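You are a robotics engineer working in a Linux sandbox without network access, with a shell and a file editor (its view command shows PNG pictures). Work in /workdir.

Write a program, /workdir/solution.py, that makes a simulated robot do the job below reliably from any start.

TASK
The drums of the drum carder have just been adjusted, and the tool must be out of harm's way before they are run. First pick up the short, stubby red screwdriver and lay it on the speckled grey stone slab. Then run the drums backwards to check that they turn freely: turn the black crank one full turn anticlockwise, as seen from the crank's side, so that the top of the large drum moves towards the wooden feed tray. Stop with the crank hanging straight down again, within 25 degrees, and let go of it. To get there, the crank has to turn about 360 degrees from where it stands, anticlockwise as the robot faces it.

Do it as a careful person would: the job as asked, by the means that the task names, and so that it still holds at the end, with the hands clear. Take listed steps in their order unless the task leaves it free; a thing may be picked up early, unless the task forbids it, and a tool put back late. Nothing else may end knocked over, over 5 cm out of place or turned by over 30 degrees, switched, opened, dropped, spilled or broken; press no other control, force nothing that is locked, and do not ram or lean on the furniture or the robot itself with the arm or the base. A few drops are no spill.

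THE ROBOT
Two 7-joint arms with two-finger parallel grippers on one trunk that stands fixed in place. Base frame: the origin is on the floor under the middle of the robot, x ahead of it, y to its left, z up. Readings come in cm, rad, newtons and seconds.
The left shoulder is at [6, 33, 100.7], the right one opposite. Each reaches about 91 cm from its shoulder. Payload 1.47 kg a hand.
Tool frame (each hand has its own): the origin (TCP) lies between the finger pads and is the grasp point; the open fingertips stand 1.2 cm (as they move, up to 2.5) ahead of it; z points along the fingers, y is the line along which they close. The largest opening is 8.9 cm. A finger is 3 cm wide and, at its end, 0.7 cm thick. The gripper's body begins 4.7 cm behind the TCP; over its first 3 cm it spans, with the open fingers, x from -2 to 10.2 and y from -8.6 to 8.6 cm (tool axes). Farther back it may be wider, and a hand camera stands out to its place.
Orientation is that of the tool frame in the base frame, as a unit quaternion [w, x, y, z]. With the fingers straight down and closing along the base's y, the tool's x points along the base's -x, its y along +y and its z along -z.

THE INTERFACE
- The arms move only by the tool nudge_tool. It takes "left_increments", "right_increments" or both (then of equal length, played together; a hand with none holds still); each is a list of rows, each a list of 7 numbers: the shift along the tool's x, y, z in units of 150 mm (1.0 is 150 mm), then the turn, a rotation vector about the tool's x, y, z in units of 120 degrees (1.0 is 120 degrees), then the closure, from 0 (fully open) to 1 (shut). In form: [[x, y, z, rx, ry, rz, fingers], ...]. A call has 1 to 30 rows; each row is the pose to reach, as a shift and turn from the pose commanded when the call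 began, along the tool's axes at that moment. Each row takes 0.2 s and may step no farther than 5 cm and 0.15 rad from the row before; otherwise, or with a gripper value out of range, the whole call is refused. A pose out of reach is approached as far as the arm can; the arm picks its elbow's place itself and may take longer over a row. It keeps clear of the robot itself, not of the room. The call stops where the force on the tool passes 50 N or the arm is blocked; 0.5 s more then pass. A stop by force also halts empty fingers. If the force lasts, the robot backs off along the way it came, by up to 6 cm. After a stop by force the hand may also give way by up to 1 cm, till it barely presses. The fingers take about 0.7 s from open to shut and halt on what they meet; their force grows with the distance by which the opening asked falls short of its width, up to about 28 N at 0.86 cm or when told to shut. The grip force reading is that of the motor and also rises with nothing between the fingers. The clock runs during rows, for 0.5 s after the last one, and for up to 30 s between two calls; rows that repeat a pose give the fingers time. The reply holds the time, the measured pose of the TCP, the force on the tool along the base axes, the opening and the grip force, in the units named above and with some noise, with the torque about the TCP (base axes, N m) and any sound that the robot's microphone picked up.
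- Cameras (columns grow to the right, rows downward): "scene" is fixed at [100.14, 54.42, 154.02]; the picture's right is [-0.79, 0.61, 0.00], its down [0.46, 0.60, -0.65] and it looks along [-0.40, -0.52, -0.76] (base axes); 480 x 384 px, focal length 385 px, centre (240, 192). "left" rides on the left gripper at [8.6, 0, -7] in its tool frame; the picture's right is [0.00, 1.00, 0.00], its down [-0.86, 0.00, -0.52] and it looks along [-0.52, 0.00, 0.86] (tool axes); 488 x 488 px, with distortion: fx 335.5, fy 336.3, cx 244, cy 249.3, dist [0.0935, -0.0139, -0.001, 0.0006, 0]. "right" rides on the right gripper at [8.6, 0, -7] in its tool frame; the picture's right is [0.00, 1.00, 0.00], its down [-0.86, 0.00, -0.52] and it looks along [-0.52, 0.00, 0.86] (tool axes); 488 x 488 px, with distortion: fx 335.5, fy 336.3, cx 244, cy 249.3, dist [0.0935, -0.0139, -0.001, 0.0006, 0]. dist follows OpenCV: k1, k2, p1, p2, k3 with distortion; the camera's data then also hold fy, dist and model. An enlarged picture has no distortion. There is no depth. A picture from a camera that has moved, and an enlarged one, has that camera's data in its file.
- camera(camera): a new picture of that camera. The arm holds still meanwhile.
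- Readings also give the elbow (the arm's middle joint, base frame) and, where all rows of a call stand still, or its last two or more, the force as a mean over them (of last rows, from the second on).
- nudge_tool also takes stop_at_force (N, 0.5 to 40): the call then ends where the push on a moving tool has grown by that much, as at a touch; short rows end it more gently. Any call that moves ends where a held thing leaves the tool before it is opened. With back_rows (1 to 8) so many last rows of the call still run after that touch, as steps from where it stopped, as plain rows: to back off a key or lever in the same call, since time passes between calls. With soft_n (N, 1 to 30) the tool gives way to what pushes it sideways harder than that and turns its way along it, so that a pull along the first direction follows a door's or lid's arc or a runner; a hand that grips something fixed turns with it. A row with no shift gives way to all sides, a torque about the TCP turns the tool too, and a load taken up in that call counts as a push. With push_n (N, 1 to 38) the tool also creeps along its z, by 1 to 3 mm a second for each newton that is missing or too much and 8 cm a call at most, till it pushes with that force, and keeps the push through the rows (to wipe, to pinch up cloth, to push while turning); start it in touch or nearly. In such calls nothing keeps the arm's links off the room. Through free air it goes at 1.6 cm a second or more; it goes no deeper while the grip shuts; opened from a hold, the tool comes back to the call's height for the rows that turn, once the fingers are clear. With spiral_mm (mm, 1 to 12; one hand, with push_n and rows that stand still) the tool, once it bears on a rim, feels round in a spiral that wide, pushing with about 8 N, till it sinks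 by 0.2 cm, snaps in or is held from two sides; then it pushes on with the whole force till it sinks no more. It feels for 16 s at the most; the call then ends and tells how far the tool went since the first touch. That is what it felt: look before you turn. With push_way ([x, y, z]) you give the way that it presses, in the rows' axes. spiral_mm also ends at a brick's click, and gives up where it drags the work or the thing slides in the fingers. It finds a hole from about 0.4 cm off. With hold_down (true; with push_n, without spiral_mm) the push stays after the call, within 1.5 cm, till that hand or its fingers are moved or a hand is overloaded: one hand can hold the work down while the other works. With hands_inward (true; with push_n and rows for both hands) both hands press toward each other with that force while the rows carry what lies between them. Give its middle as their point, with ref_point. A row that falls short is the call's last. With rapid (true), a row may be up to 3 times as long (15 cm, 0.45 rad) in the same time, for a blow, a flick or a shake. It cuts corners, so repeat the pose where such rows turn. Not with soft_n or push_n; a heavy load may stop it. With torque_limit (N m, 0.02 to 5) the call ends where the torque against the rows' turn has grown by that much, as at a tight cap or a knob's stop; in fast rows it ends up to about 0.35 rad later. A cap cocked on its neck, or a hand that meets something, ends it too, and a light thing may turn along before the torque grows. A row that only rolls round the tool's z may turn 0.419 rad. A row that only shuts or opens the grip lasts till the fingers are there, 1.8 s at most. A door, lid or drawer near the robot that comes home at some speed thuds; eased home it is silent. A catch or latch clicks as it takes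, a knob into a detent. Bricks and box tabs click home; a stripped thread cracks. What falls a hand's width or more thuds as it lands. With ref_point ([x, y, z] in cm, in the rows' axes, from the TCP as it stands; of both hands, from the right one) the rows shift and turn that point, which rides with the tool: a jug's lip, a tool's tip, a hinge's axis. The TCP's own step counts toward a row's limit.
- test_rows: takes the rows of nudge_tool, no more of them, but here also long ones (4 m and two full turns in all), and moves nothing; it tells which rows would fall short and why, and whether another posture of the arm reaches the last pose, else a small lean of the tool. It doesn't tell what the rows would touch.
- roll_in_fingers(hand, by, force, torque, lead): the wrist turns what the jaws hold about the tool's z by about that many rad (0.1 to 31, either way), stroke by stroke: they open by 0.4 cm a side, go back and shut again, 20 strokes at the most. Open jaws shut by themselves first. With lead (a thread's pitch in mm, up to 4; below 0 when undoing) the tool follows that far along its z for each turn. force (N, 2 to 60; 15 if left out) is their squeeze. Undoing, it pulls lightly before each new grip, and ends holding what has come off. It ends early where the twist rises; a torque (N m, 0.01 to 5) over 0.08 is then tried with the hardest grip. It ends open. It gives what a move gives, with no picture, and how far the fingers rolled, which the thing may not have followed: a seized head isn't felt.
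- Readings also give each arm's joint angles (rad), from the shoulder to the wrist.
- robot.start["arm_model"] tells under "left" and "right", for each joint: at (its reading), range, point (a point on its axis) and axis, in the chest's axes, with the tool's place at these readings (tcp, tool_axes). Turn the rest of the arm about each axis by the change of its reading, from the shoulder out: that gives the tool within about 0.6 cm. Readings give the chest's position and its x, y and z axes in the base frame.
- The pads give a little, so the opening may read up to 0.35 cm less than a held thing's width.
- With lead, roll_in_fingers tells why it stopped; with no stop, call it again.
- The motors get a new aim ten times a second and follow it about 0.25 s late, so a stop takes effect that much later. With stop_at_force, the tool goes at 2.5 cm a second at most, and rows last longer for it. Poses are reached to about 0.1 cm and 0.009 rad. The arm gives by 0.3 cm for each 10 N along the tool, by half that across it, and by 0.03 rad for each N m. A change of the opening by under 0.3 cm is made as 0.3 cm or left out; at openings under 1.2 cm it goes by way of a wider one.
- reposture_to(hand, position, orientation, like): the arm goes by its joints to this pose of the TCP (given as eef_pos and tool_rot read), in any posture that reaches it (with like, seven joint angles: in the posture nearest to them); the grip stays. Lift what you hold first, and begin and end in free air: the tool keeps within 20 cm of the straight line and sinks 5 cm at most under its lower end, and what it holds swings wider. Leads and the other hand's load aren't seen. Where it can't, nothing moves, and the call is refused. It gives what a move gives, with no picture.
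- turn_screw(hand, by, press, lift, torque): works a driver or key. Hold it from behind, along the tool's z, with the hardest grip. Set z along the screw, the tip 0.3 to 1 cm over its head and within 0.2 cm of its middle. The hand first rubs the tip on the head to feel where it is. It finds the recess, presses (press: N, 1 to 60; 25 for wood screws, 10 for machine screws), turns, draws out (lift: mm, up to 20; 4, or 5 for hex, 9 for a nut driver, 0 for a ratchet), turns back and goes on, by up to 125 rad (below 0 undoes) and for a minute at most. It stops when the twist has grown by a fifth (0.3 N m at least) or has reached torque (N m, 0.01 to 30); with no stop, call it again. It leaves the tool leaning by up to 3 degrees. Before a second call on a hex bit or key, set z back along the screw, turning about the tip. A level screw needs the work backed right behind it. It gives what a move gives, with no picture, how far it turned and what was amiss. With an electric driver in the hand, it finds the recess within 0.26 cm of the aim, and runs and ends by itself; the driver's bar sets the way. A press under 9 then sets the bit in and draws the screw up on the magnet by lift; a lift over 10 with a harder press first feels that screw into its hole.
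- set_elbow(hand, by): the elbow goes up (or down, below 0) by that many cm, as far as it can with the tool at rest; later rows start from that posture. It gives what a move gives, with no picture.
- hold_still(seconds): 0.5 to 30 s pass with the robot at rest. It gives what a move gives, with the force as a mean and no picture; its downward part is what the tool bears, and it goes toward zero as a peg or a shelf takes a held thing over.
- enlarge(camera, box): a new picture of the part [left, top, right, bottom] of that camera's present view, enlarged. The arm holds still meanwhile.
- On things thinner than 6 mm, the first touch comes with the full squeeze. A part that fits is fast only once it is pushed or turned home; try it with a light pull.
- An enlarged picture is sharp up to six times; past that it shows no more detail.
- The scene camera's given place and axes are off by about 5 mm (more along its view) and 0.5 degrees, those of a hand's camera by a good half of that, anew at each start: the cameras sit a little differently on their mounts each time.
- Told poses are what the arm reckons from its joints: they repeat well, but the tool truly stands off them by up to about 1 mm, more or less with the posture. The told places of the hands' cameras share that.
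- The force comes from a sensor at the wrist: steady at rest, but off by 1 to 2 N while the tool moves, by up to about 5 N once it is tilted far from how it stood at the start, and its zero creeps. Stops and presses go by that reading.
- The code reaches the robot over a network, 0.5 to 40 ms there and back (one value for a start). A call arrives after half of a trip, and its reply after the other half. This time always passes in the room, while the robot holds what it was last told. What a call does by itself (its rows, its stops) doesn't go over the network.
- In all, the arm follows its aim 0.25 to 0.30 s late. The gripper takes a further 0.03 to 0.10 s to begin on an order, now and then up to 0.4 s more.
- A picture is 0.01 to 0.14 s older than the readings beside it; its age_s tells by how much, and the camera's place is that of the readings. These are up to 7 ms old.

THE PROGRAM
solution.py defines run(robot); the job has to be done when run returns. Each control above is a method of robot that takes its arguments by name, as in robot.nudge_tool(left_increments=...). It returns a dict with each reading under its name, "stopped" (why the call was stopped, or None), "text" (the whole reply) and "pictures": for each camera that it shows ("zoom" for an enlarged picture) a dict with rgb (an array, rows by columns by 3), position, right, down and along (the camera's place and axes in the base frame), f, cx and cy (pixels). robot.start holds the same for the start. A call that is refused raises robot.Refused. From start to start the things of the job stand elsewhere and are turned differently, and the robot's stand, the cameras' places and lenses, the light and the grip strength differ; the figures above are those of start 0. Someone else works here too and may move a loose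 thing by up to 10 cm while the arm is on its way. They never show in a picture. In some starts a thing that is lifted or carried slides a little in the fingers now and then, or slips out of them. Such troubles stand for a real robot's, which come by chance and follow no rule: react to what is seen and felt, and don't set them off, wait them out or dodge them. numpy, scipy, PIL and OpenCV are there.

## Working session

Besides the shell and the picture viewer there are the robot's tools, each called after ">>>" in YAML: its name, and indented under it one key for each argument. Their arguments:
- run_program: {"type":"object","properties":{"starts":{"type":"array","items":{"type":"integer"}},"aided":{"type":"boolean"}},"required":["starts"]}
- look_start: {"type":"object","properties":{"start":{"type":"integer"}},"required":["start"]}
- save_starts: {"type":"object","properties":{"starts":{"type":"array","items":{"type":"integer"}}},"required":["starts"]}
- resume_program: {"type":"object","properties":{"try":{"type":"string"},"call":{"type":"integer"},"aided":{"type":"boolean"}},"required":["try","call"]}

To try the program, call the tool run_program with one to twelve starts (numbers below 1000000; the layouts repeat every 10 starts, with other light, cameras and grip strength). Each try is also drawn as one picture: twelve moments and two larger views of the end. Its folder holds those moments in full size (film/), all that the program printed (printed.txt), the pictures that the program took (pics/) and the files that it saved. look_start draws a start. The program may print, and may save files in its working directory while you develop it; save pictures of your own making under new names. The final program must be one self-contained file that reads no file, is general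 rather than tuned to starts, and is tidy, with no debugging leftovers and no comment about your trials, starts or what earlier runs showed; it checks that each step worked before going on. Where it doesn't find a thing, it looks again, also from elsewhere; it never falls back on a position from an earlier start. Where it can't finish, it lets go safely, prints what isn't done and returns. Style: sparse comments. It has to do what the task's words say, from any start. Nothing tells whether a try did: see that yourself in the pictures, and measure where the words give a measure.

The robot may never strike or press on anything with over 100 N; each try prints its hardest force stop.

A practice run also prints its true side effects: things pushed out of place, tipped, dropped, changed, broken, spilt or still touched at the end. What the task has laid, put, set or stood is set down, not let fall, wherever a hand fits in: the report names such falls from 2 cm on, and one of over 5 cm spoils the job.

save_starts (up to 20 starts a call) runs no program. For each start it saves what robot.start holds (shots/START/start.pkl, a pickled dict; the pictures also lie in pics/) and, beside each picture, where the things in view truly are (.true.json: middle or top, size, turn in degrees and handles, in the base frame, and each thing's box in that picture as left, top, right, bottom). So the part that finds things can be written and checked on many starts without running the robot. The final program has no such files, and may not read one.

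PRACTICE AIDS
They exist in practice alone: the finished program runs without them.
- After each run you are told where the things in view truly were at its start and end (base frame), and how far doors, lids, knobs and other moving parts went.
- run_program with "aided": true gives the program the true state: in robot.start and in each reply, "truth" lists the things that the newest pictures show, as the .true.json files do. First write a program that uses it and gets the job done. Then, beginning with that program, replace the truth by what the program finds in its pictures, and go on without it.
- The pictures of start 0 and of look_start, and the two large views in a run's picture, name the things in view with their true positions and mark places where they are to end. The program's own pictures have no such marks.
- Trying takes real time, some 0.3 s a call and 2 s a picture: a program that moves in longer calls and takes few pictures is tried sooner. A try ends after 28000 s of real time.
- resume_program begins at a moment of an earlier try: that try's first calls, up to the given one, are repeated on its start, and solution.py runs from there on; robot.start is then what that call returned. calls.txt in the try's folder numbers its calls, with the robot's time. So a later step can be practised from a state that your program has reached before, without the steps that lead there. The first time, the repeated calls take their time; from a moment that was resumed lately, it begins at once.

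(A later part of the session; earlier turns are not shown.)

>>> run_program:
  starts: [200,201,202,203,204,205,206,207,208,209]

```text
start 200: the program ran to its end; ended at 118 s after 61 calls; force stops 0; side effects: none; picture: runs/014_start200/film.png
truly, at the start (base frame, cm): stubby screwdriver middle [80.3, -9.9, 85.9], turned 135.0 degrees; granite slab middle [72.4, 27.5, 80.8], turned 11.0 degrees; crank middle [52.3, -15.7, 87.0], turned to 0.0 degrees (shut 0.0, open 360.0); crank side rear block screw middle [53.8, -20.1, 93.2], turned to -0.0 degrees (shut 0.0, open 360.0); crank side bearing block middle [55.1, -18.7, 91.1], slid to -0.08 (shut -0.2, open 0.4); crank side front block screw middle [59.0, -14.9, 93.2], turned to -0.0 degrees (shut 0.0, open 360.0); yellow hold-down lever middle [46.6, -29.7, 88.8], turned to 0.0 degrees (shut 0.0, open 90.0); hold-down jaw middle [48.6, -27.7, 87.9], slid to -0.01 (shut -0.1, open 0.2); rear cap screw middle [63.5, -10.3, 92.9], turned to -0.0 degrees (shut 0.0, open 360.0); crank grip middle [47.5, -12.9, 79.8], turned to 0.0 degrees (shut 0.0, open 360.0); fibre guard middle [64.8, -11.4, 92.9], slid to 0.0 (shut 0.0, open 0.8); fibre guard screw middle [64.8, -11.5, 92.8], turned to -0.0 degrees (shut 0.0, open 360.0); ink pad middle [36.1, 26.9, 80.8], turned 135.0 degrees; front cap screw middle [68.3, -5.4, 92.9], turned to -0.0 degrees (shut 0.0, open 360.0); large drum middle [64.7, -27.5, 90.0], turned to 0.0 degrees (shut 0.0, open 360.0); sponge middle [51.6, 38.9, 81.6]
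truly, at the end (base frame, cm): stubby screwdriver middle [72.4, 28.6, 82.9], turned 136.0 degrees; granite slab middle [72.4, 27.5, 80.8], turned 11.0 degrees; crank middle [52.3, -15.6, 87.0], turned to -358.7 degrees (shut 0.0, open 360.0); crank side rear block screw middle [53.8, -20.1, 93.2], turned to 0.0 degrees (shut 0.0, open 360.0); yellow hold-down lever middle [46.6, -29.7, 88.8], turned to 0.0 degrees (shut 0.0, open 90.0); crank side bearing block middle [55.1, -18.7, 91.1], slid to -0.08 (shut -0.2, open 0.4); hold-down jaw middle [48.6, -27.7, 87.9], slid to -0.01 (shut -0.1, open 0.2); large drum middle [64.7, -27.5, 90.0], turned to -358.7 degrees (shut 0.0, open 360.0); crank side front block screw middle [59.0, -14.9, 93.2], turned to 0.0 degrees (shut 0.0, open 360.0); pulley side bearing block middle [74.0, -37.7, 91.1], slid to 0.01 (shut -0.2, open 0.4); fibre guard middle [64.8, -11.4, 92.9], slid to 0.0 (shut 0.0, open 0.8); fibre guard screw middle [64.8, -11.5, 92.8], turned to 0.0 degrees (shut 0.0, open 360.0); rear cap screw middle [63.5, -10.3, 92.9], turned to 0.0 degrees (shut 0.0, open 360.0); sponge middle [51.6, 38.9, 81.6]; drum carder middle [70.8, -21.8, 87.7], turned 135.0 degrees; small drum middle [75.3, -18.7, 88.9], turned to -71.7 degrees (shut 0.0, open 360.0)
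truly, parts that move: crank turns from 0 (shut) to 360 (open) degrees: 0 at the start, -358.7 to 1.4 on the way, -358.7 at the end; crank side rear block screw turns from 0 (shut) to 360 (open) degrees: -0 at the start, -0 to -0 on the way, 0 at the end; crank side bearing block slides from -2 (shut) to 4 (open) mm: -0.8 at the start, -0.8 to -0.8 on the way, -0.8 at the end; crank side front block screw turns from 0 (shut) to 360 (open) degrees: -0 at the start, -0 to -0 on the way, 0 at the end; yellow hold-down lever turns from 0 (shut) to 90 (open) degrees: 0 at the start, 0 to 0 on the way, 0 at the end; hold-down jaw slides from -1 (shut) to 2 (open) mm: -0.1 at the start, -0.1 to -0.1 on the way, -0.1 at the end; rear cap screw turns from 0 (shut) to 360 (open) degrees: -0 at the start, -0 to -0 on the way, 0 at the end; crank grip turns from 0 (shut) to 360 (open) degrees: 0 at the start, -359.3 to 0.7 on the way, -358.9 at the end

start 201: the program ran to its end; ended at 152 s after 80 calls; force stops 0; side effects: none; picture: runs/014_start201/film.png
truly, at the start (base frame, cm): stubby screwdriver middle [76.8, 0.7, 85.9], turned 135.0 degrees; granite slab middle [70.2, 39.1, 80.8], turned 76.0 degrees; crank middle [48.7, -5.1, 87.0], turned to 0.0 degrees (shut 0.0, open 360.0); crank side rear block screw middle [50.2, -9.5, 93.2], turned to -0.0 degrees (shut 0.0, open 360.0); crank side bearing block middle [51.6, -8.1, 91.1], slid to -0.08 (shut -0.2, open 0.4); yellow hold-down lever middle [43.1, -19.1, 88.8], turned to 0.0 degrees (shut 0.0, open 90.0); hold-down jaw middle [45.1, -17.1, 87.9], slid to -0.01 (shut -0.1, open 0.2); crank side front block screw middle [55.4, -4.3, 93.2], turned to -0.0 degrees (shut 0.0, open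 360.0); rear cap screw middle [60.0, 0.4, 92.9], turned to -0.0 degrees (shut 0.0, open 360.0); fibre guard middle [61.3, -0.8, 92.9], slid to 0.0 (shut 0.0, open 0.8); fibre guard screw middle [61.3, -0.9, 92.8], turned to -0.0 degrees (shut 0.0, open 360.0); large drum middle [61.2, -16.9, 90.0], turned to 0.0 degrees (shut 0.0, open 360.0); crank grip middle [44.0, -2.3, 79.8], turned to 0.0 degrees (shut 0.0, open 360.0); front cap screw middle [64.8, 5.2, 92.9], turned to -0.0 degrees (shut 0.0, open 360.0); ink pad middle [32.5, 37.5, 80.8], turned 135.0 degrees; drum carder middle [67.3, -11.2, 87.7], turned 135.0 degrees
truly, at the end (base frame, cm): stubby screwdriver middle [69.2, 38.2, 82.9], turned 144.0 degrees; granite slab middle [70.2, 39.1, 80.8], turned 76.0 degrees; crank middle [48.8, -5.1, 87.0], turned to -359.1 degrees (shut 0.0, open 360.0); pulley side rear block screw middle [69.2, -28.4, 93.2], turned to 0.0 degrees (shut 0.0, open 360.0); pulley side bearing block middle [70.4, -27.1, 91.1], slid to 0.01 (shut -0.2, open 0.4); yellow hold-down lever middle [43.1, -19.1, 88.8], turned to 0.0 degrees (shut 0.0, open 90.0); large drum middle [61.2, -16.9, 90.0], turned to -359.1 degrees (shut 0.0, open 360.0); hold-down jaw middle [45.1, -17.1, 87.9], slid to -0.01 (shut -0.1, open 0.2); crank side bearing block middle [51.6, -8.1, 91.1], slid to -0.08 (shut -0.2, open 0.4); crank side front block screw middle [55.4, -4.3, 93.2], turned to 0.0 degrees (shut 0.0, open 360.0); sponge middle [48.1, 49.5, 81.6]; fibre guard middle [61.3, -0.8, 92.9], slid to 0.0 (shut 0.0, open 0.8); ink pad middle [32.5, 37.5, 80.8], turned 135.0 degrees; drum carder middle [67.3, -11.2, 87.7], turned 135.0 degrees; small drum middle [71.8, -8.1, 88.9], turned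 to -71.8 degrees (shut 0.0, open 360.0)
truly, parts that move: crank turns from 0 (shut) to 360 (open) degrees: 0 at the start, -359.1 to 0.8 on the way, -359.1 at the end; crank side rear block screw turns from 0 (shut) to 360 (open) degrees: -0 at the start, -0 to -0 on the way, 0 at the end; crank side bearing block slides from -2 (shut) to 4 (open) mm: -0.8 at the start, -0.8 to -0.8 on the way, -0.8 at the end; yellow hold-down lever turns from 0 (shut) to 90 (open) degrees: 0 at the start, 0 to 0 on the way, 0 at the end; hold-down jaw slides from -1 (shut) to 2 (open) mm: -0.1 at the start, -0.1 to -0.1 on the way, -0.1 at the end; crank side front block screw turns from 0 (shut) to 360 (open) degrees: -0 at the start, -0 to -0 on the way, 0 at the end; rear cap screw turns from 0 (shut) to 360 (open) degrees: -0 at the start, -0 to -0 on the way, 0 at the end; fibre guard slides from 0 (shut) to 8 (open) mm: 0 at the start, 0 to 0 on the way, 0 at the end

start 202: the program ran to its end; ended at 98 s after 48 calls; force stops 0; side effects: none; picture: runs/014_start202/film.png
truly, at the start (base frame, cm): stubby screwdriver middle [73.2, -9.9, 85.9], turned 135.0 degrees; granite slab middle [54.6, 14.3, 80.8], turned 3.0 degrees; crank middle [45.2, -15.7, 87.0], turned to 0.0 degrees (shut 0.0, open 360.0); crank side rear block screw middle [46.7, -20.1, 93.2], turned to -0.0 degrees (shut 0.0, open 360.0); yellow hold-down lever middle [39.6, -29.7, 88.8], turned to 0.0 degrees (shut 0.0, open 90.0); crank side bearing block middle [48.0, -18.7, 91.1], slid to -0.08 (shut -0.2, open 0.4); hold-down jaw middle [41.5, -27.7, 87.9], slid to -0.01 (shut -0.1, open 0.2); crank side front block screw middle [51.9, -14.9, 93.2], turned to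 -0.0 degrees (shut 0.0, open 360.0); large drum middle [57.6, -27.5, 90.0], turned to 0.0 degrees (shut 0.0, open 360.0); fibre guard middle [57.8, -11.4, 92.9], slid to 0.0 (shut 0.0, open 0.8); fibre guard screw middle [57.8, -11.5, 92.8], turned to -0.0 degrees (shut 0.0, open 360.0); front cap screw middle [61.2, -5.4, 92.9], turned to -0.0 degrees (shut 0.0, open 360.0); crank grip middle [40.5, -12.9, 79.8], turned to 0.0 degrees (shut 0.0, open 360.0); pulley side rear block screw middle [65.7, -39.0, 93.2], turned to -0.0 degrees (shut 0.0, open 360.0); drum carder middle [63.8, -21.8, 87.7], turned 135.0 degrees; ink pad middle [29.0, 26.9, 80.8], turned 135.0 degrees
truly, at the end (base frame, cm): stubby screwdriver middle [54.8, 14.5, 82.9], turned 135.0 degrees; granite slab middle [54.6, 14.3, 80.8], turned 3.0 degrees; crank middle [45.2, -15.7, 87.0], turned to -359.5 degrees (shut 0.0, open 360.0); crank side rear block screw middle [46.7, -20.1, 93.2], turned to 0.0 degrees (shut 0.0, open 360.0); pulley side rear block screw middle [65.7, -39.0, 93.2], turned to 0.0 degrees (shut 0.0, open 360.0); large drum middle [57.6, -27.5, 90.0], turned to -359.5 degrees (shut 0.0, open 360.0); crank side front block screw middle [51.9, -14.9, 93.2], turned to 0.0 degrees (shut 0.0, open 360.0); crank side bearing block middle [48.0, -18.7, 91.1], slid to -0.08 (shut -0.2, open 0.4); pulley side bearing block middle [66.9, -37.7, 91.1], slid to 0.01 (shut -0.2, open 0.4); pulley side front block screw middle [70.8, -33.8, 93.2], turned to 0.0 degrees (shut 0.0, open 360.0); yellow hold-down lever middle [39.6, -29.7, 88.8], turned to 0.0 degrees (shut 0.0, open 90.0); hold-down jaw middle [41.5, -27.7, 87.9], slid to -0.01 (shut -0.1, open 0.2); fibre guard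 middle [57.8, -11.4, 92.9], slid to 0.0 (shut 0.0, open 0.8); fibre guard screw middle [57.8, -11.5, 92.8], turned to 0.0 degrees (shut 0.0, open 360.0); rear cap screw middle [56.5, -10.3, 92.9], turned to 0.0 degrees (shut 0.0, open 360.0); small drum middle [68.2, -18.7, 88.9], turned to -71.9 degrees (shut 0.0, open 360.0)
truly, parts that move: crank turns from 0 (shut) to 360 (open) degrees: 0 at the start, -359.5 to 0.4 on the way, -359.5 at the end; crank side rear block screw turns from 0 (shut) to 360 (open) degrees: -0 at the start, -0 to -0 on the way, 0 at the end; yellow hold-down lever turns from 0 (shut) to 90 (open) degrees: 0 at the start, 0 to 0 on the way, 0 at the end; crank side bearing block slides from -2 (shut) to 4 (open) mm: -0.8 at the start, -0.8 to -0.8 on the way, -0.8 at the end; hold-down jaw slides from -1 (shut) to 2 (open) mm: -0.1 at the start, -0.1 to -0.1 on the way, -0.1 at the end; crank side front block screw turns from 0 (shut) to 360 (open) degrees: -0 at the start, -0 to -0 on the way, 0 at the end; large drum turns from 0 (shut) to 360 (open) degrees: 0 at the start, -359.5 to 0.4 on the way, -359.5 at the end; fibre guard slides from 0 (shut) to 8 (open) mm: 0 at the start, 0 to 0 on the way, 0 at the end

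start 203: the program ran to its end; ended at 99 s after 48 calls; force stops 0; side effects: none; picture: runs/014_start203/film.png
truly, at the start (base frame, cm): stubby screwdriver middle [80.3, -2.8, 85.9], turned 135.0 degrees; granite slab middle [59.8, 20.3, 80.8], turned 2.0 degrees; crank middle [52.3, -8.6, 87.0], turned to 0.0 degrees (shut 0.0, open 360.0); crank side rear block screw middle [53.8, -13.0, 93.2], turned to -0.0 degrees (shut 0.0, open 360.0); yellow hold-down lever middle [46.6, -22.7, 88.8], turned to 0.0 degrees (shut 0.0, open 90.0); hold-down jaw middle [48.6, -20.6, 87.9], slid to -0.01 (shut -0.1, open 0.2); ink pad middle [36.1, 34.0, 80.8], turned 135.0 degrees; crank side bearing block middle [55.1, -11.6, 91.1], slid to -0.08 (shut -0.2, open 0.4); rear cap screw middle [63.5, -3.2, 92.9], turned to -0.0 degrees (shut 0.0, open 360.0); crank side front block screw middle [59.0, -7.8, 93.2], turned to -0.0 degrees (shut 0.0, open 360.0); front cap screw middle [68.3, 1.7, 92.9], turned to -0.0 degrees (shut 0.0, open 360.0); fibre guard middle [64.8, -4.3, 92.9], slid to 0.0 (shut 0.0, open 0.8); fibre guard screw middle [64.8, -4.5, 92.8], turned to -0.0 degrees (shut 0.0, open 360.0); crank grip middle [47.5, -5.8, 79.8], turned to 0.0 degrees (shut 0.0, open 360.0); sponge middle [51.6, 46.0, 81.6]; large drum middle [64.7, -20.4, 90.0], turned to 0.0 degrees (shut 0.0, open 360.0)
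truly, at the end (base frame, cm): stubby screwdriver middle [58.5, 18.7, 82.9], turned 135.0 degrees; granite slab middle [59.8, 20.3, 80.8], turned 2.0 degrees; crank middle [52.3, -8.6, 87.0], turned to -359.9 degrees (shut 0.0, open 360.0); yellow hold-down lever middle [46.6, -22.7, 88.8], turned to 0.0 degrees (shut 0.0, open 90.0); crank side rear block screw middle [53.8, -13.0, 93.2], turned to 0.0 degrees (shut 0.0, open 360.0); hold-down jaw middle [48.6, -20.6, 87.9], slid to -0.01 (shut -0.1, open 0.2); large drum middle [64.7, -20.4, 90.0], turned to -359.9 degrees (shut 0.0, open 360.0); crank side bearing block middle [55.1, -11.6, 91.1], slid to -0.08 (shut -0.2, open 0.4); pulley side bearing block middle [74.0, -30.6, 91.1], slid to 0.01 (shut -0.2, open 0.4); crank side front block screw middle [59.0, -7.8, 93.2], turned to 0.0 degrees (shut 0.0, open 360.0); sponge middle [51.6, 46.0, 81.6]; fibre guard middle [64.8, -4.3, 92.9], slid to 0.0 (shut 0.0, open 0.8); ink pad middle [36.1, 34.0, 80.8], turned 135.0 degrees; drum carder middle [70.8, -14.7, 87.7], turned 135.0 degrees; small drum middle [75.3, -11.7, 88.9], turned to -72.0 degrees (shut 0.0, open 360.0); front cap screw middle [68.3, 1.7, 92.9], turned to 0.0 degrees (shut 0.0, open 360.0)
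truly, parts that move: crank turns from 0 (shut) to 360 (open) degrees: 0 at the start, -359.9 to 0.1 on the way, -359.9 at the end; crank side rear block screw turns from 0 (shut) to 360 (open) degrees: -0 at the start, -0 to -0 on the way, 0 at the end; yellow hold-down lever turns from 0 (shut) to 90 (open) degrees: 0 at the start, 0 to 0 on the way, 0 at the end; hold-down jaw slides from -1 (shut) to 2 (open) mm: -0.1 at the start, -0.1 to -0.1 on the way, -0.1 at the end; crank side bearing block slides from -2 (shut) to 4 (open) mm: -0.8 at the start, -0.8 to -0.8 on the way, -0.8 at the end; rear cap screw turns from 0 (shut) to 360 (open) degrees: -0 at the start, -0 to -0 on the way, 0 at the end; crank side front block screw turns from 0 (shut) to 360 (open) degrees: -0 at the start, -0 to -0 on the way, 0 at the end; front cap screw turns from 0 (shut) to 360 (open) degrees: -0 at the start, -0 to -0 on the way, 0 at the end

start 204: the program ran to its end; ended at 99 s after 48 calls; force stops 0; side effects: none; picture: runs/014_start204/film.png
truly, at the start (base frame, cm): stubby screwdriver middle [80.3, -2.8, 85.9], turned 135.0 degrees; granite slab middle [81.2, 38.9, 80.8], turned 39.0 degrees; crank middle [52.3, -8.6, 87.0], turned to 0.0 degrees (shut 0.0, open 360.0); crank side rear block screw middle [53.8, -13.0, 93.2], turned to -0.0 degrees (shut 0.0, open 360.0); yellow hold-down lever middle [46.6, -22.7, 88.8], turned to 0.0 degrees (shut 0.0, open 90.0); hold-down jaw middle [48.6, -20.6, 87.9], slid to -0.01 (shut -0.1, open 0.2); crank side bearing block middle [55.1, -11.6, 91.1], slid to -0.08 (shut -0.2, open 0.4); crank side front block screw middle [59.0, -7.8, 93.2], turned to -0.0 degrees (shut 0.0, open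 360.0); ink pad middle [36.1, 34.0, 80.8], turned 135.0 degrees; rear cap screw middle [63.5, -3.2, 92.9], turned to -0.0 degrees (shut 0.0, open 360.0); fibre guard middle [64.8, -4.3, 92.9], slid to 0.0 (shut 0.0, open 0.8); fibre guard screw middle [64.8, -4.5, 92.8], turned to -0.0 degrees (shut 0.0, open 360.0); crank grip middle [47.5, -5.8, 79.8], turned to 0.0 degrees (shut 0.0, open 360.0); large drum middle [64.7, -20.4, 90.0], turned to 0.0 degrees (shut 0.0, open 360.0); sponge middle [51.6, 46.0, 81.6]; front cap screw middle [68.3, 1.7, 92.9], turned to -0.0 degrees (shut 0.0, open 360.0)
truly, at the end (base frame, cm): stubby screwdriver middle [81.0, 38.0, 82.9], turned 135.0 degrees; granite slab middle [81.2, 38.9, 80.8], turned 39.0 degrees; crank middle [52.3, -8.6, 87.0], turned to -359.0 degrees (shut 0.0, open 360.0); yellow hold-down lever middle [46.6, -22.7, 88.8], turned to 0.0 degrees (shut 0.0, open 90.0); hold-down jaw middle [48.6, -20.6, 87.9], slid to -0.01 (shut -0.1, open 0.2); large drum middle [64.7, -20.4, 90.0], turned to -359.0 degrees (shut 0.0, open 360.0); crank side bearing block middle [55.1, -11.6, 91.1], slid to -0.08 (shut -0.2, open 0.4); pulley side bearing block middle [74.0, -30.6, 91.1], slid to 0.01 (shut -0.2, open 0.4); sponge middle [51.6, 46.0, 81.6]; fibre guard middle [64.8, -4.3, 92.9], slid to 0.0 (shut 0.0, open 0.8); ink pad middle [36.1, 34.0, 80.8], turned 135.0 degrees; drum carder middle [70.8, -14.7, 87.7], turned 135.0 degrees; small drum middle [75.3, -11.7, 88.9], turned to -71.8 degrees (shut 0.0, open 360.0)
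truly, parts that move: crank turns from 0 (shut) to 360 (open) degrees: 0 at the start, -359 to 1.1 on the way, -359 at the end; crank side rear block screw turns from 0 (shut) to 360 (open) degrees: -0 at the start, -0 to -0 on the way, 0 at the end; yellow hold-down lever turns from 0 (shut) to 90 (open) degrees: 0 at the start, 0 to 0 on the way, 0 at the end; hold-down jaw slides from -1 (shut) to 2 (open) mm: -0.1 at the start, -0.1 to -0.1 on the way, -0.1 at the end; crank side bearing block slides from -2 (shut) to 4 (open) mm: -0.8 at the start, -0.8 to -0.8 on the way, -0.8 at the end; crank side front block screw turns from 0 (shut) to 360 (open) degrees: -0 at the start, -0 to -0 on the way, 0 at the end; rear cap screw turns from 0 (shut) to 360 (open) degrees: -0 at the start, -0 to -0 on the way, 0 at the end; fibre guard slides from 0 (shut) to 8 (open) mm: 0 at the start, 0 to 0 on the way, 0 at the end

start 205: the program ran to its end; ended at 99 s after 49 calls; force stops 0; side effects: none; picture: runs/014_start205/film.png
truly, at the start (base frame, cm): stubby screwdriver middle [73.2, -9.9, 85.9], turned 135.0 degrees; granite slab middle [50.2, 12.0, 80.8], turned 138.0 degrees; crank middle [45.2, -15.7, 87.0], turned to 0.0 degrees (shut 0.0, open 360.0); crank side rear block screw middle [46.7, -20.1, 93.2], turned to -0.0 degrees (shut 0.0, open 360.0); crank side bearing block middle [48.0, -18.7, 91.1], slid to -0.08 (shut -0.2, open 0.4); crank side front block screw middle [51.9, -14.9, 93.2], turned to -0.0 degrees (shut 0.0, open 360.0); yellow hold-down lever middle [39.6, -29.7, 88.8], turned to 0.0 degrees (shut 0.0, open 90.0); hold-down jaw middle [41.5, -27.7, 87.9], slid to -0.01 (shut -0.1, open 0.2); rear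 cap screw middle [56.5, -10.3, 92.9], turned to -0.0 degrees (shut 0.0, open 360.0); fibre guard middle [57.8, -11.4, 92.9], slid to 0.0 (shut 0.0, open 0.8); fibre guard screw middle [57.8, -11.5, 92.8], turned to -0.0 degrees (shut 0.0, open 360.0); front cap screw middle [61.2, -5.4, 92.9], turned to -0.0 degrees (shut 0.0, open 360.0); large drum middle [57.6, -27.5, 90.0], turned to 0.0 degrees (shut 0.0, open 360.0); crank grip middle [40.5, -12.9, 79.8], turned to 0.0 degrees (shut 0.0, open 360.0); ink pad middle [29.0, 26.9, 80.8], turned 135.0 degrees; drum carder middle [63.8, -21.8, 87.7], turned 135.0 degrees
truly, at the end (base frame, cm): stubby screwdriver middle [52.2, 11.5, 82.9], turned 135.0 degrees; granite slab middle [50.2, 12.0, 80.8], turned 138.0 degrees; crank middle [45.2, -15.7, 87.0], turned to -359.5 degrees (shut 0.0, open 360.0); crank side rear block screw middle [46.7, -20.1, 93.2], turned to 0.0 degrees (shut 0.0, open 360.0); pulley side rear block screw middle [65.7, -39.0, 93.2], turned to 0.0 degrees (shut 0.0, open 360.0); large drum middle [57.6, -27.5, 90.0], turned to -359.5 degrees (shut 0.0, open 360.0); crank side front block screw middle [51.9, -14.9, 93.2], turned to 0.0 degrees (shut 0.0, open 360.0); crank side bearing block middle [48.0, -18.7, 91.1], slid to -0.08 (shut -0.2, open 0.4); pulley side bearing block middle [66.9, -37.7, 91.1], slid to 0.01 (shut -0.2, open 0.4); yellow hold-down lever middle [39.6, -29.7, 88.8], turned to 0.0 degrees (shut 0.0, open 90.0); hold-down jaw middle [41.5, -27.7, 87.9], slid to -0.01 (shut -0.1, open 0.2); fibre guard middle [57.8, -11.4, 92.9], slid to -0.0 (shut 0.0, open 0.8); fibre guard screw middle [57.8, -11.5, 92.8], turned to 0.0 degrees (shut 0.0, open 360.0); rear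 cap screw middle [56.5, -10.3, 92.9], turned to 0.0 degrees (shut 0.0, open 360.0); small drum middle [68.2, -18.7, 88.9], turned to -71.9 degrees (shut 0.0, open 360.0); drum carder middle [63.8, -21.8, 87.7], turned 135.0 degrees
truly, parts that move: crank turns from 0 (shut) to 360 (open) degrees: 0 at the start, -359.5 to 0.7 on the way, -359.5 at the end; crank side rear block screw turns from 0 (shut) to 360 (open) degrees: -0 at the start, -0 to -0 on the way, 0 at the end; crank side bearing block slides from -2 (shut) to 4 (open) mm: -0.8 at the start, -0.8 to -0.8 on the way, -0.8 at the end; crank side front block screw turns from 0 (shut) to 360 (open) degrees: -0 at the start, -0 to -0 on the way, 0 at the end; yellow hold-down lever turns from 0 (shut) to 90 (open) degrees: 0 at the start, 0 to 0 on the way, 0 at the end; hold-down jaw slides from -1 (shut) to 2 (open) mm: -0.1 at the start, -0.1 to -0.1 on the way, -0.1 at the end; rear cap screw turns from 0 (shut) to 360 (open) degrees: -0 at the start, -0 to -0 on the way, 0 at the end; fibre guard slides from 0 (shut) to 8 (open) mm: 0 at the start, 0 to 0 on the way, -0 at the end

start 206: the program ran to its end; ended at 57 s after 34 calls; force stops 0; side effects: none; picture: runs/014_start206/film.png
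truly, at the start (base frame, cm): stubby screwdriver middle [73.2, -9.9, 85.9], turned 135.0 degrees; granite slab middle [47.1, 14.2, 80.8], turned -42.0 degrees; crank middle [45.2, -15.7, 87.0], turned to 0.0 degrees (shut 0.0, open 360.0); crank side rear block screw middle [46.7, -20.1, 93.2], turned to -0.0 degrees (shut 0.0, open 360.0); yellow hold-down lever middle [39.6, -29.7, 88.8], turned to 0.0 degrees (shut 0.0, open 90.0); crank side bearing block middle [48.0, -18.7, 91.1], slid to -0.08 (shut -0.2, open 0.4); hold-down jaw middle [41.5, -27.7, 87.9], slid to -0.01 (shut -0.1, open 0.2); crank side front block screw middle [51.9, -14.9, 93.2], turned to -0.0 degrees (shut 0.0, open 360.0); large drum middle [57.6, -27.5, 90.0], turned to 0.0 degrees (shut 0.0, open 360.0); rear cap screw middle [56.5, -10.3, 92.9], turned to -0.0 degrees (shut 0.0, open 360.0); fibre guard middle [57.8, -11.4, 92.9], slid to 0.0 (shut 0.0, open 0.8); fibre guard screw middle [57.8, -11.5, 92.8], turned to -0.0 degrees (shut 0.0, open 360.0); front cap screw middle [61.2, -5.4, 92.9], turned to -0.0 degrees (shut 0.0, open 360.0); crank grip middle [40.5, -12.9, 79.8], turned to 0.0 degrees (shut 0.0, open 360.0); ink pad middle [29.0, 26.9, 80.8], turned 135.0 degrees; pulley side rear block screw middle [65.7, -39.0, 93.2], turned to -0.0 degrees (shut 0.0, open 360.0)
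truly, at the end (base frame, cm): stubby screwdriver middle [67.1, -8.7, 85.9], turned 134.0 degrees; granite slab middle [47.1, 14.2, 80.8], turned -42.0 degrees; crank middle [45.2, -15.7, 87.0], turned to 0.1 degrees (shut 0.0, open 360.0); crank side rear block screw middle [46.7, -20.1, 93.2], turned to -0.0 degrees (shut 0.0, open 360.0); pulley side rear block screw middle [65.7, -39.0, 93.2], turned to -0.0 degrees (shut 0.0, open 360.0); large drum middle [57.6, -27.5, 90.0], turned to 0.1 degrees (shut 0.0, open 360.0); crank side front block screw middle [51.9, -14.9, 93.2], turned to -0.0 degrees (shut 0.0, open 360.0); crank side bearing block middle [48.0, -18.7, 91.1], slid to -0.08 (shut -0.2, open 0.4); pulley side bearing block middle [66.9, -37.7, 91.1], slid to 0.01 (shut -0.2, open 0.4); yellow hold-down lever middle [39.6, -29.7, 88.8], turned to 0.0 degrees (shut 0.0, open 90.0); hold-down jaw middle [41.5, -27.7, 87.9], slid to -0.01 (shut -0.1, open 0.2); fibre guard middle [57.8, -11.4, 92.9], slid to 0.0 (shut 0.0, open 0.8); fibre guard screw middle [57.8, -11.5, 92.8], turned to -0.0 degrees (shut 0.0, open 360.0); rear cap screw middle [56.5, -10.3, 92.9], turned to -0.0 degrees (shut 0.0, open 360.0); small drum middle [68.2, -18.7, 88.9], turned to 0.0 degrees (shut 0.0, open 360.0); drum carder middle [63.8, -21.8, 87.7], turned 135.0 degrees
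truly, parts that move: crank turns from 0 (shut) to 360 (open) degrees: 0 at the start, 0 to 0.1 on the way, 0.1 at the end; crank side rear block screw turns from 0 (shut) to 360 (open) degrees: -0 at the start, -0 to -0 on the way, -0 at the end; yellow hold-down lever turns from 0 (shut) to 90 (open) degrees: 0 at the start, 0 to 0 on the way, 0 at the end; crank side bearing block slides from -2 (shut) to 4 (open) mm: -0.8 at the start, -0.8 to -0.8 on the way, -0.8 at the end; hold-down jaw slides from -1 (shut) to 2 (open) mm: -0.1 at the start, -0.1 to -0.1 on the way, -0.1 at the end; crank side front block screw turns from 0 (shut) to 360 (open) degrees: -0 at the start, -0 to -0 on the way, -0 at the end; large drum turns from 0 (shut) to 360 (open) degrees: 0 at the start, 0 to 0.1 on the way, 0.1 at the end; rear cap screw turns from 0 (shut) to 360 (open) degrees: -0 at the start, -0 to -0 on the way, -0 at the end
Not done: lay the screwdriver on the slab; turn the crank once anticlockwise (the way was blocked with the screwdriver in the hand).

start 207: the program ran to its end; ended at 98 s after 49 calls; force stops 0; side effects: none; picture: runs/014_start207/film.png
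truly, at the start (base frame, cm): stubby screwdriver middle [73.2, -9.9, 85.9], turned 135.0 degrees; granite slab middle [55.5, 18.0, 80.8], turned 58.0 degrees; crank middle [45.2, -15.7, 87.0], turned to 0.0 degrees (shut 0.0, open 360.0); crank side rear block screw middle [46.7, -20.1, 93.2], turned to -0.0 degrees (shut 0.0, open 360.0); crank side bearing block middle [48.0, -18.7, 91.1], slid to -0.08 (shut -0.2, open 0.4); crank side front block screw middle [51.9, -14.9, 93.2], turned to -0.0 degrees (shut 0.0, open 360.0); yellow hold-down lever middle [39.6, -29.7, 88.8], turned to 0.0 degrees (shut 0.0, open 90.0); hold-down jaw middle [41.5, -27.7, 87.9], slid to -0.01 (shut -0.1, open 0.2); rear cap screw middle [56.5, -10.3, 92.9], turned to -0.0 degrees (shut 0.0, open 360.0); fibre guard middle [57.8, -11.4, 92.9], slid to 0.0 (shut 0.0, open 0.8); fibre guard screw middle [57.8, -11.5, 92.8], turned to -0.0 degrees (shut 0.0, open 360.0); crank grip middle [40.5, -12.9, 79.8], turned to 0.0 degrees (shut 0.0, open 360.0); large drum middle [57.6, -27.5, 90.0], turned to 0.0 degrees (shut 0.0, open 360.0); front cap screw middle [61.2, -5.4, 92.9], turned to -0.0 degrees (shut 0.0, open 360.0); ink pad middle [29.0, 26.9, 80.8], turned 135.0 degrees; drum carder middle [63.8, -21.8, 87.7], turned 135.0 degrees
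truly, at the end (base frame, cm): stubby screwdriver middle [54.8, 18.1, 82.9], turned 135.0 degrees; granite slab middle [55.5, 18.0, 80.8], turned 58.0 degrees; crank middle [45.2, -15.7, 87.0], turned to -359.6 degrees (shut 0.0, open 360.0); crank side rear block screw middle [46.7, -20.1, 93.2], turned to 0.0 degrees (shut 0.0, open 360.0); pulley side rear block screw middle [65.7, -39.0, 93.2], turned to 0.0 degrees (shut 0.0, open 360.0); large drum middle [57.6, -27.5, 90.0], turned to -359.6 degrees (shut 0.0, open 360.0); crank side front block screw middle [51.9, -14.9, 93.2], turned to 0.0 degrees (shut 0.0, open 360.0); crank side bearing block middle [48.0, -18.7, 91.1], slid to -0.08 (shut -0.2, open 0.4); pulley side bearing block middle [66.9, -37.7, 91.1], slid to 0.01 (shut -0.2, open 0.4); pulley side front block screw middle [70.8, -33.8, 93.2], turned to 0.0 degrees (shut 0.0, open 360.0); yellow hold-down lever middle [39.6, -29.7, 88.8], turned to 0.0 degrees (shut 0.0, open 90.0); hold-down jaw middle [41.5, -27.7, 87.9], slid to -0.01 (shut -0.1, open 0.2); fibre guard middle [57.8, -11.4, 92.9], slid to 0.0 (shut 0.0, open 0.8); fibre guard screw middle [57.8, -11.5, 92.8], turned to 0.0 degrees (shut 0.0, open 360.0); rear cap screw middle [56.5, -10.3, 92.9], turned to 0.0 degrees (shut 0.0, open 360.0); small drum middle [68.2, -18.7, 88.9], turned to -71.9 degrees (shut 0.0, open 360.0)
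truly, parts that move: crank turns from 0 (shut) to 360 (open) degrees: 0 at the start, -359.6 to 0 on the way, -359.6 at the end; crank side rear block screw turns from 0 (shut) to 360 (open) degrees: -0 at the start, -0 to -0 on the way, 0 at the end; crank side bearing block slides from -2 (shut) to 4 (open) mm: -0.8 at the start, -0.8 to -0.8 on the way, -0.8 at the end; crank side front block screw turns from 0 (shut) to 360 (open) degrees: -0 at the start, -0 to -0 on the way, 0 at the end; yellow hold-down lever turns from 0 (shut) to 90 (open) degrees: 0 at the start, 0 to 0 on the way, 0 at the end; hold-down jaw slides from -1 (shut) to 2 (open) mm: -0.1 at the start, -0.1 to -0.1 on the way, -0.1 at the end; rear cap screw turns from 0 (shut) to 360 (open) degrees: -0 at the start, -0 to -0 on the way, 0 at the end; fibre guard slides from 0 (shut) to 8 (open) mm: 0 at the start, 0 to 0 on the way, 0 at the end

start 208: the program ran to its end; ended at 128 s after 62 calls; force stops 0; side effects: none; picture: runs/014_start208/film.png
truly, at the start (base frame, cm): stubby screwdriver middle [76.8, 0.7, 85.9], turned 135.0 degrees; granite slab middle [70.0, 32.5, 80.8], turned 36.0 degrees; crank middle [48.7, -5.1, 87.0], turned to 0.0 degrees (shut 0.0, open 360.0); crank side rear block screw middle [50.2, -9.5, 93.2], turned to -0.0 degrees (shut 0.0, open 360.0); yellow hold-down lever middle [43.1, -19.1, 88.8], turned to 0.0 degrees (shut 0.0, open 90.0); hold-down jaw middle [45.1, -17.1, 87.9], slid to -0.01 (shut -0.1, open 0.2); crank side bearing block middle [51.6, -8.1, 91.1], slid to -0.08 (shut -0.2, open 0.4); crank side front block screw middle [55.4, -4.3, 93.2], turned to -0.0 degrees (shut 0.0, open 360.0); large drum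 middle [61.2, -16.9, 90.0], turned to 0.0 degrees (shut 0.0, open 360.0); fibre guard middle [61.3, -0.8, 92.9], slid to 0.0 (shut 0.0, open 0.8); fibre guard screw middle [61.3, -0.9, 92.8], turned to -0.0 degrees (shut 0.0, open 360.0); crank grip middle [44.0, -2.3, 79.8], turned to 0.0 degrees (shut 0.0, open 360.0); front cap screw middle [64.8, 5.2, 92.9], turned to -0.0 degrees (shut 0.0, open 360.0); ink pad middle [32.5, 37.5, 80.8], turned 135.0 degrees; drum carder middle [67.3, -11.2, 87.7], turned 135.0 degrees; small drum middle [71.8, -8.1, 88.9], turned to 0.0 degrees (shut 0.0, open 360.0)
truly, at the end (base frame, cm): stubby screwdriver middle [69.5, 32.2, 82.9], turned 134.0 degrees; granite slab middle [70.0, 32.5, 80.8], turned 36.0 degrees; crank middle [48.8, -5.1, 87.0], turned to -359.5 degrees (shut 0.0, open 360.0); pulley side rear block screw middle [69.2, -28.4, 93.2], turned to 0.0 degrees (shut 0.0, open 360.0); pulley side bearing block middle [70.4, -27.1, 91.1], slid to 0.01 (shut -0.2, open 0.4); yellow hold-down lever middle [43.1, -19.1, 88.8], turned to 0.0 degrees (shut 0.0, open 90.0); large drum middle [61.2, -16.9, 90.0], turned to -359.5 degrees (shut 0.0, open 360.0); hold-down jaw middle [45.1, -17.1, 87.9], slid to -0.01 (shut -0.1, open 0.2); crank side bearing block middle [51.6, -8.1, 91.1], slid to -0.08 (shut -0.2, open 0.4); sponge middle [48.1, 49.5, 81.6]; fibre guard middle [61.3, -0.8, 92.9], slid to 0.0 (shut 0.0, open 0.8); drum carder middle [67.3, -11.2, 87.7], turned 135.0 degrees; ink pad middle [32.5, 37.5, 80.8], turned 135.0 degrees; small drum middle [71.8, -8.1, 88.9], turned to -71.9 degrees (shut 0.0, open 360.0)
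truly, parts that move: crank turns from 0 (shut) to 360 (open) degrees: 0 at the start, -359.5 to 0.3 on the way, -359.5 at the end; crank side rear block screw turns from 0 (shut) to 360 (open) degrees: -0 at the start, -0 to -0 on the way, 0 at the end; yellow hold-down lever turns from 0 (shut) to 90 (open) degrees: 0 at the start, 0 to 0 on the way, 0 at the end; hold-down jaw slides from -1 (shut) to 2 (open) mm: -0.1 at the start, -0.1 to -0.1 on the way, -0.1 at the end; crank side bearing block slides from -2 (shut) to 4 (open) mm: -0.8 at the start, -0.8 to -0.8 on the way, -0.8 at the end; crank side front block screw turns from 0 (shut) to 360 (open) degrees: -0 at the start, -0 to -0 on the way, 0 at the end; large drum turns from 0 (shut) to 360 (open) degrees: 0 at the start, -359.5 to 0.3 on the way, -359.5 at the end; fibre guard slides from 0 (shut) to 8 (open) mm: 0 at the start, 0 to 0 on the way, 0 at the end

start 209: the program ran to its end; ended at 120 s after 61 calls; force stops 0; side effects: none; picture: runs/014_start209/film.png
truly, at the start (base frame, cm): stubby screwdriver middle [83.8, -6.3, 85.9], turned 135.0 degrees; granite slab middle [80.4, 30.9, 80.8], turned -20.0 degrees; crank middle [55.8, -12.2, 87.0], turned to 0.0 degrees (shut 0.0, open 360.0); ink pad middle [39.6, 30.4, 80.8], turned 135.0 degrees; crank side rear block screw middle [57.3, -16.5, 93.2], turned to -0.0 degrees (shut 0.0, open 360.0); yellow hold-down lever middle [50.2, -26.2, 88.8], turned to 0.0 degrees (shut 0.0, open 90.0); crank side bearing block middle [58.6, -15.2, 91.1], slid to -0.08 (shut -0.2, open 0.4); hold-down jaw middle [52.1, -24.1, 87.9], slid to -0.01 (shut -0.1, open 0.2); crank side front block screw middle [62.5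, -11.3, 93.2], turned to -0.0 degrees (shut 0.0, open 360.0); rear cap screw middle [67.1, -6.7, 92.9], turned to -0.0 degrees (shut 0.0, open 360.0); front cap screw middle [71.8, -1.9, 92.9], turned to -0.0 degrees (shut 0.0, open 360.0); crank grip middle [51.1, -9.3, 79.8], turned to 0.0 degrees (shut 0.0, open 360.0); fibre guard middle [68.4, -7.9, 92.9], slid to 0.0 (shut 0.0, open 0.8); fibre guard screw middle [68.4, -8.0, 92.8], turned to -0.0 degrees (shut 0.0, open 360.0); sponge middle [55.2, 42.4, 81.6]; large drum middle [68.2, -23.9, 90.0], turned to 0.0 degrees (shut 0.0, open 360.0)
truly, at the end (base frame, cm): stubby screwdriver middle [79.5, 31.8, 82.9], turned 131.0 degrees; granite slab middle [80.4, 30.9, 80.8], turned -20.0 degrees; crank middle [55.8, -12.2, 87.0], turned to -359.7 degrees (shut 0.0, open 360.0); yellow hold-down lever middle [50.2, -26.2, 88.8], turned to 0.0 degrees (shut 0.0, open 90.0); crank side rear block screw middle [57.3, -16.5, 93.2], turned to 0.0 degrees (shut 0.0, open 360.0); hold-down jaw middle [52.1, -24.1, 87.9], slid to -0.01 (shut -0.1, open 0.2); crank side bearing block middle [58.6, -15.2, 91.1], slid to -0.08 (shut -0.2, open 0.4); large drum middle [68.2, -23.9, 90.0], turned to -359.7 degrees (shut 0.0, open 360.0); crank side front block screw middle [62.5, -11.3, 93.2], turned to 0.0 degrees (shut 0.0, open 360.0); pulley side bearing block middle [77.5, -34.2, 91.1], slid to 0.01 (shut -0.2, open 0.4); sponge middle [55.2, 42.4, 81.6]; fibre guard middle [68.4, -7.9, 92.9], slid to -0.0 (shut 0.0, open 0.8); ink pad middle [39.6, 30.4, 80.8], turned 135.0 degrees; drum carder middle [74.4, -18.3, 87.7], turned 135.0 degrees; small drum middle [78.8, -15.2, 88.9], turned to -71.9 degrees (shut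 0.0, open 360.0)
truly, parts that move: crank turns from 0 (shut) to 360 (open) degrees: 0 at the start, -359.7 to 0.2 on the way, -359.7 at the end; crank side rear block screw turns from 0 (shut) to 360 (open) degrees: -0 at the start, -0 to -0 on the way, 0 at the end; yellow hold-down lever turns from 0 (shut) to 90 (open) degrees: 0 at the start, 0 to 0 on the way, 0 at the end; crank side bearing block slides from -2 (shut) to 4 (open) mm: -0.8 at the start, -0.8 to -0.8 on the way, -0.8 at the end; hold-down jaw slides from -1 (shut) to 2 (open) mm: -0.1 at the start, -0.1 to -0.1 on the way, -0.1 at the end; crank side front block screw turns from 0 (shut) to 360 (open) degrees: -0 at the start, -0 to -0 on the way, 0 at the end; rear cap screw turns from 0 (shut) to 360 (open) degrees: -0 at the start, -0 to -0 on the way, 0 at the end; front cap screw turns from 0 (shut) to 360 (open) degrees: -0 at the start, -0 to -0 on the way, 0 at the end
```

```bash
cd /workdir && python3 summ.py 014; cat runs/014_start206/log.txt | cut -c1-420
```

```text
014_start200 @15.44 23.3 5.93 y315.3 G[-4.4 w1.7 s1 -2.8 [35. 9. 0.] hold 0.51 sc 5.87] pick STOP[28.8  the held thing left the too] lay_: Slipped() @14.87 23.33 5.93 y316.6 G[-4.4 w1.7 s1 -2.9 [31. 8. 0.] hold 0.57 sc 5.87] pick lay_ crank 0.18 crank 6.45 
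014_start201 @15.47 23.27 5.93 y315.5 G[-4.4 w1.7 s1 -3.1 [19. 5. 0.] hold 0.96 sc 6.40] pick:F @21.65 19.17 5.93 y317.2 None DR[left way [-6.58 3.53 0. ] draw @15.12 22.67 5.93 y317.1 G[-4.4 w2.3 s1 -3.1 [15. 9. 0.] hold 0.90 sc 6.38] pick STOP[62.3  the held thing left the too] lay_: Slipped() @13.63 22.61 5.93 y324.0 G[-4.4 w2.3 s1 -3.1 [12. 12. -0.] hold 0.91 sc 6.43] pick lay_ crank 0.17 crank 6.45 
014_start202 @15.41 23.29 5.93 y315.4 G[-4.4 w1.7 s1 -3.2 [19. 5. -0.] hold 0.91 sc 6.40] pick lay_ crank 0.18 crank 6.46 
014_start203 @15.45 23.29 5.93 y315.2 G[-4.4 w1.7 s1 -2.9 [29. 7. 0.] hold 0.63 sc 6.12] pick lay_ crank 0.18 crank 6.47 
014_start204 @15.4 23.29 5.93 y315.2 G[-4.4 w1.7 s1 -2.9 [29. 6. -0.] hold 0.64 sc 6.12] pick lay_ crank 0.17 crank 6.45 
014_start205 @15.43 23.29 5.93 y315.3 G[-4.4 w1.7 s1 -3.2 [19. 5. -0.] hold 0.90 sc 6.40] pick lay_ crank 0.17 crank 6.46 
014_start206 @15.4 23.29 5.93 y315.3 G[-4.4 w1.7 s1 -3.2 [19. 5. -0.] hold 0.90 sc 6.40] pick:F @10.22 19.62 5.93 y312.6 G[-4.4 w1.7 s1 -3.0 [ 8. 18. 1.] hold 1.02 sc 5.33] pick lay_: Unfinished('the way was blocked with the screwdriver in the hand') Not done: lay the screwdriver on the slab; turn the crank once anticlockwise (the way was blocked with the screwdriver in the hand).
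014_start207 @15.42 23.3 5.93 y315.1 G[-4.4 w1.7 s1 -3.3 [19. 5. 0.] hold 0.90 sc 6.40] pick lay_ crank 0.18 crank 6.46 
014_start208 @15.39 23.29 5.93 y315.4 G[-4.4 w1.7 s1 -3.2 [19. 5. 0.] hold 0.92 sc 6.40] pick:F @21.75 21.05 5.93 y311.2 G[-4.4 w1.7 s1 -2.8 [38. 18. 0.] hold 0.29 sc 5.71] DR[left way [-7.24 1.95 0. ] draw @14.62 23.05 5.93 y313.5 G[-4.4 w2.3 s1 -3.1 [18. 6. 1.] hold 0.92 sc 6.41] pick lay_ crank 0.17 crank 6.46 
014_start209 @15.43 23.27 5.93 y315.2 G[-4.4 w1.7 s1 -2.8 [36. 8. 0.] hold 0.52 sc 5.71] pick STOP[28.5  the held thing left the too] lay_: Slipped() @13.13 23.87 5.93 y311.7 G[-4.4 w1.7 s1 -2.7 [40. 8. 0.] hold 0.49 sc 5.21] pick lay_ crank 0.17 crank 6.46 
fit_carder  -> (C[[ 45.96 -15.56  80.08] -44.95], ., 0.97)
slab_middle  -> [48.1  15.13 81.68]
   2.5 l n4 [ 38.47   7.37 118.71] err 0.03 w 8.87 F [0.3, 0.1, -0.4]  q [ 0.6 -0.1  0. ] 
   7.2 r n3 [ 38.64 -25.47 118.71] err 0.05 w 8.87 F [0.4, 0.1, -0.2]  q [ 1.1 -0.5 -0.6] 
   14.2 l n14 [ 65.75   0.02 101.08] err 0.23 w 8.87 F [0.3, 0.6, 0.1]  q [0.3 0.3 0.3] 
view 1 left
fit_carder  -> (C[[ 45.93 -15.61  80.05] -44.98], ., 0.98)
fit_handle  -> (D[[ 73.29 -10.02  85.98] own [15.4  23.29  5.93] yaw 315.3 pitch 0.0], 0.16)
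plan_grasp  -> G[-4.4 w1.7 s1 -3.2 [19.  5. -0.] hold 0.90 sc 6.40]
   18.2 l n4 [ 65.91   0.13 100.96] err 0.03 w 1.68 F [0.3, 0.2, 0.5]  q [0.3 0.3 0.3] 
   19.8 l n5 [70.13 -5.82 94.62] err 0.19 w 1.68 F [0.2, -0.2, 0.7]  q [0.5 0.8 0. ] 
view 2 left
fit_handle  -> (D[[73.23 -9.93 85.98] own [15.3  23.32  5.93] yaw 315.1 pitch 0.0], 0.08)
   22.4 l n10 [70.36 -6.58 89.91] err 0.11 w 1.68 F [0.3, 0.3, 0.4] 5 q [0.5 0.9 0. ] 
view 3 left
fit_handle  -> (D[[66.93 -8.87 85.98] own [10.1  19.61  5.93] yaw 314.1 pitch 0.0], 0.41)
   23.8 l n3 [70.04 -5.5  95.51] err 0.05 w 1.68 F [0.2, 0.0, 0.6]  q [0.5 0.8 0. ] 
pick_up  -> False
view 4 left
fit_handle  -> (D[[67.02 -8.95 85.98] own [10.22 19.62  5.93] yaw 312.6 pitch 0.0], 0.27)
plan_grasp  -> G[-4.4 w1.7 s1 -3.0 [ 8. 18.  1.] hold 1.02 sc 5.33]
   27.6 l n3 [66.4  -4.25 94.43] err 0.06 w 1.68 F [0.8, -0.1, 0.7]  q [0.4 1.  0.1] 
view 5 left
fit_handle  -> (D[[67.   -8.96 85.98] own [10.21 19.59  5.93] yaw 311.2 pitch 0.0], 0.32)
   30.4 l n10 [65.59 -5.47 89.88] err 0.04 w 1.68 F [0.8, -0.6, 0.4] 5 q [0.4 1.  0.1] 
view 6 left
fit_handle  -> (D[[67.   -8.93 85.98] own [10.19 19.62  5.93] yaw 311.8 pitch 0.0], 0.31)
   32.1 l n5 [65.19 -6.04 87.79] err 0.01 w 1.68 F [0.9, -0.4, 0.6] 5 q [0.4 1.  0.1] 
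view 7 left
fit_handle  -> (D[[67.   -8.93 85.98] own [10.19 19.62  5.93] yaw 312.1 pitch 0.0], 0.24)
   33.7 l n4 [65.19 -6.03 87.79] err 0.01 w 0.59 F [1.0, -0.4, 0.3]  q [0.4 1.  0.1] 
pick_up  -> True
   34.9 l n3 [65.89 -4.99 91.59] err 0.10 w 0.59 F [0.6, -0.4, -0.6]  q [0.4 1.  0.1] 
plan_laying  -> ([46.21 17.95 84.82], #, D[[48.1  15.13 83.01] own [-20.19  23.28   2.96] yaw 313.8 pitch 0.0])
   lift 7
   36.1 l n12 [57.29  8.34 96.83] err 15.45 w 0.59 F [0.8, -0.5, -0.1]  q [0.4 1.1 0.1] 
   lift 4
   37.0 l n11 [57.05  8.04 95.82] err 14.97 w 0.59 F [0.6, -0.3, -0.1]  q [0.4 1.2 0.2] 
   lift 4
   38.0 l n11 [56.98  8.18 96.08] err 14.97 w 0.59 F [0.5, -0.7, -0.2]  q [0.4 1.1 0.2] 
lay_on_slab RAISED Unfinished('the way was blocked with the screwdriver in the hand')
   lift 10
   38.7 l n14 [65.88 -5.04 91.58] err 5.56 w 0.59 F [0.8, -0.5, -0.3]  q [0.4 1.1 0.3] 
   lift 10
   39.5 l n14 [65.88 -5.04 91.58] err 6.05 w 0.59 F [0.7, -0.2, -0.5]  q [0.4 1.1 0.3] 
   lift 10
   40.3 l n15 [65.88 -5.04 91.58] err 6.51 w 0.59 F [0.8, 0.1, -0.1]  q [0.4 1.1 0.3] 
   43.6 l n14 [65.76 -4.5  92.55] err 0.06 w 0.59 F [0.8, -0.2, -0.2] 4 q [0.3 1.  0.4] 
   47.3 l n14 [65.18 -6.09 87.39] err 0.39 w 0.59 F [0.8, -0.5, 0.9] 4 q [0.3 1.  0.4] stopped in row 14 (left hand): the force on the tool changed by as much as was asked; the commanded pose now lies on the row's line, as far along as the tool got
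   48.7 l n4 [65.24 -5.98 87.76] err 0.04 w 0.59 F [0.6, -0.2, 0.6]  q [0.3 1.  0.4] 
   50.3 l n4 [65.26 -5.95 87.76] err 0.01 w 1.68 F [0.6, -0.1, 0.4]  q [0.3 1.  0.4] 
   52.1 l n6 [67.04 -3.29 97.24] err 2.15 w 1.68 F [0.8, 0.0, 0.2]  q [0.3 1.1 0.4] 
   56.3 l n14 [ 51.99  33.01 118.71] err 0.14 w 1.68 F [0.0, 0.2, -0.3]  q [-0.1 -0.2  0.1] 
   57.1 r n1 [ 51.99 -32.99 118.71] err 0.02 w 8.87 F [-0.1, 0.1, 0.1]  q [ 0.  -0.2 -0. ] 
```

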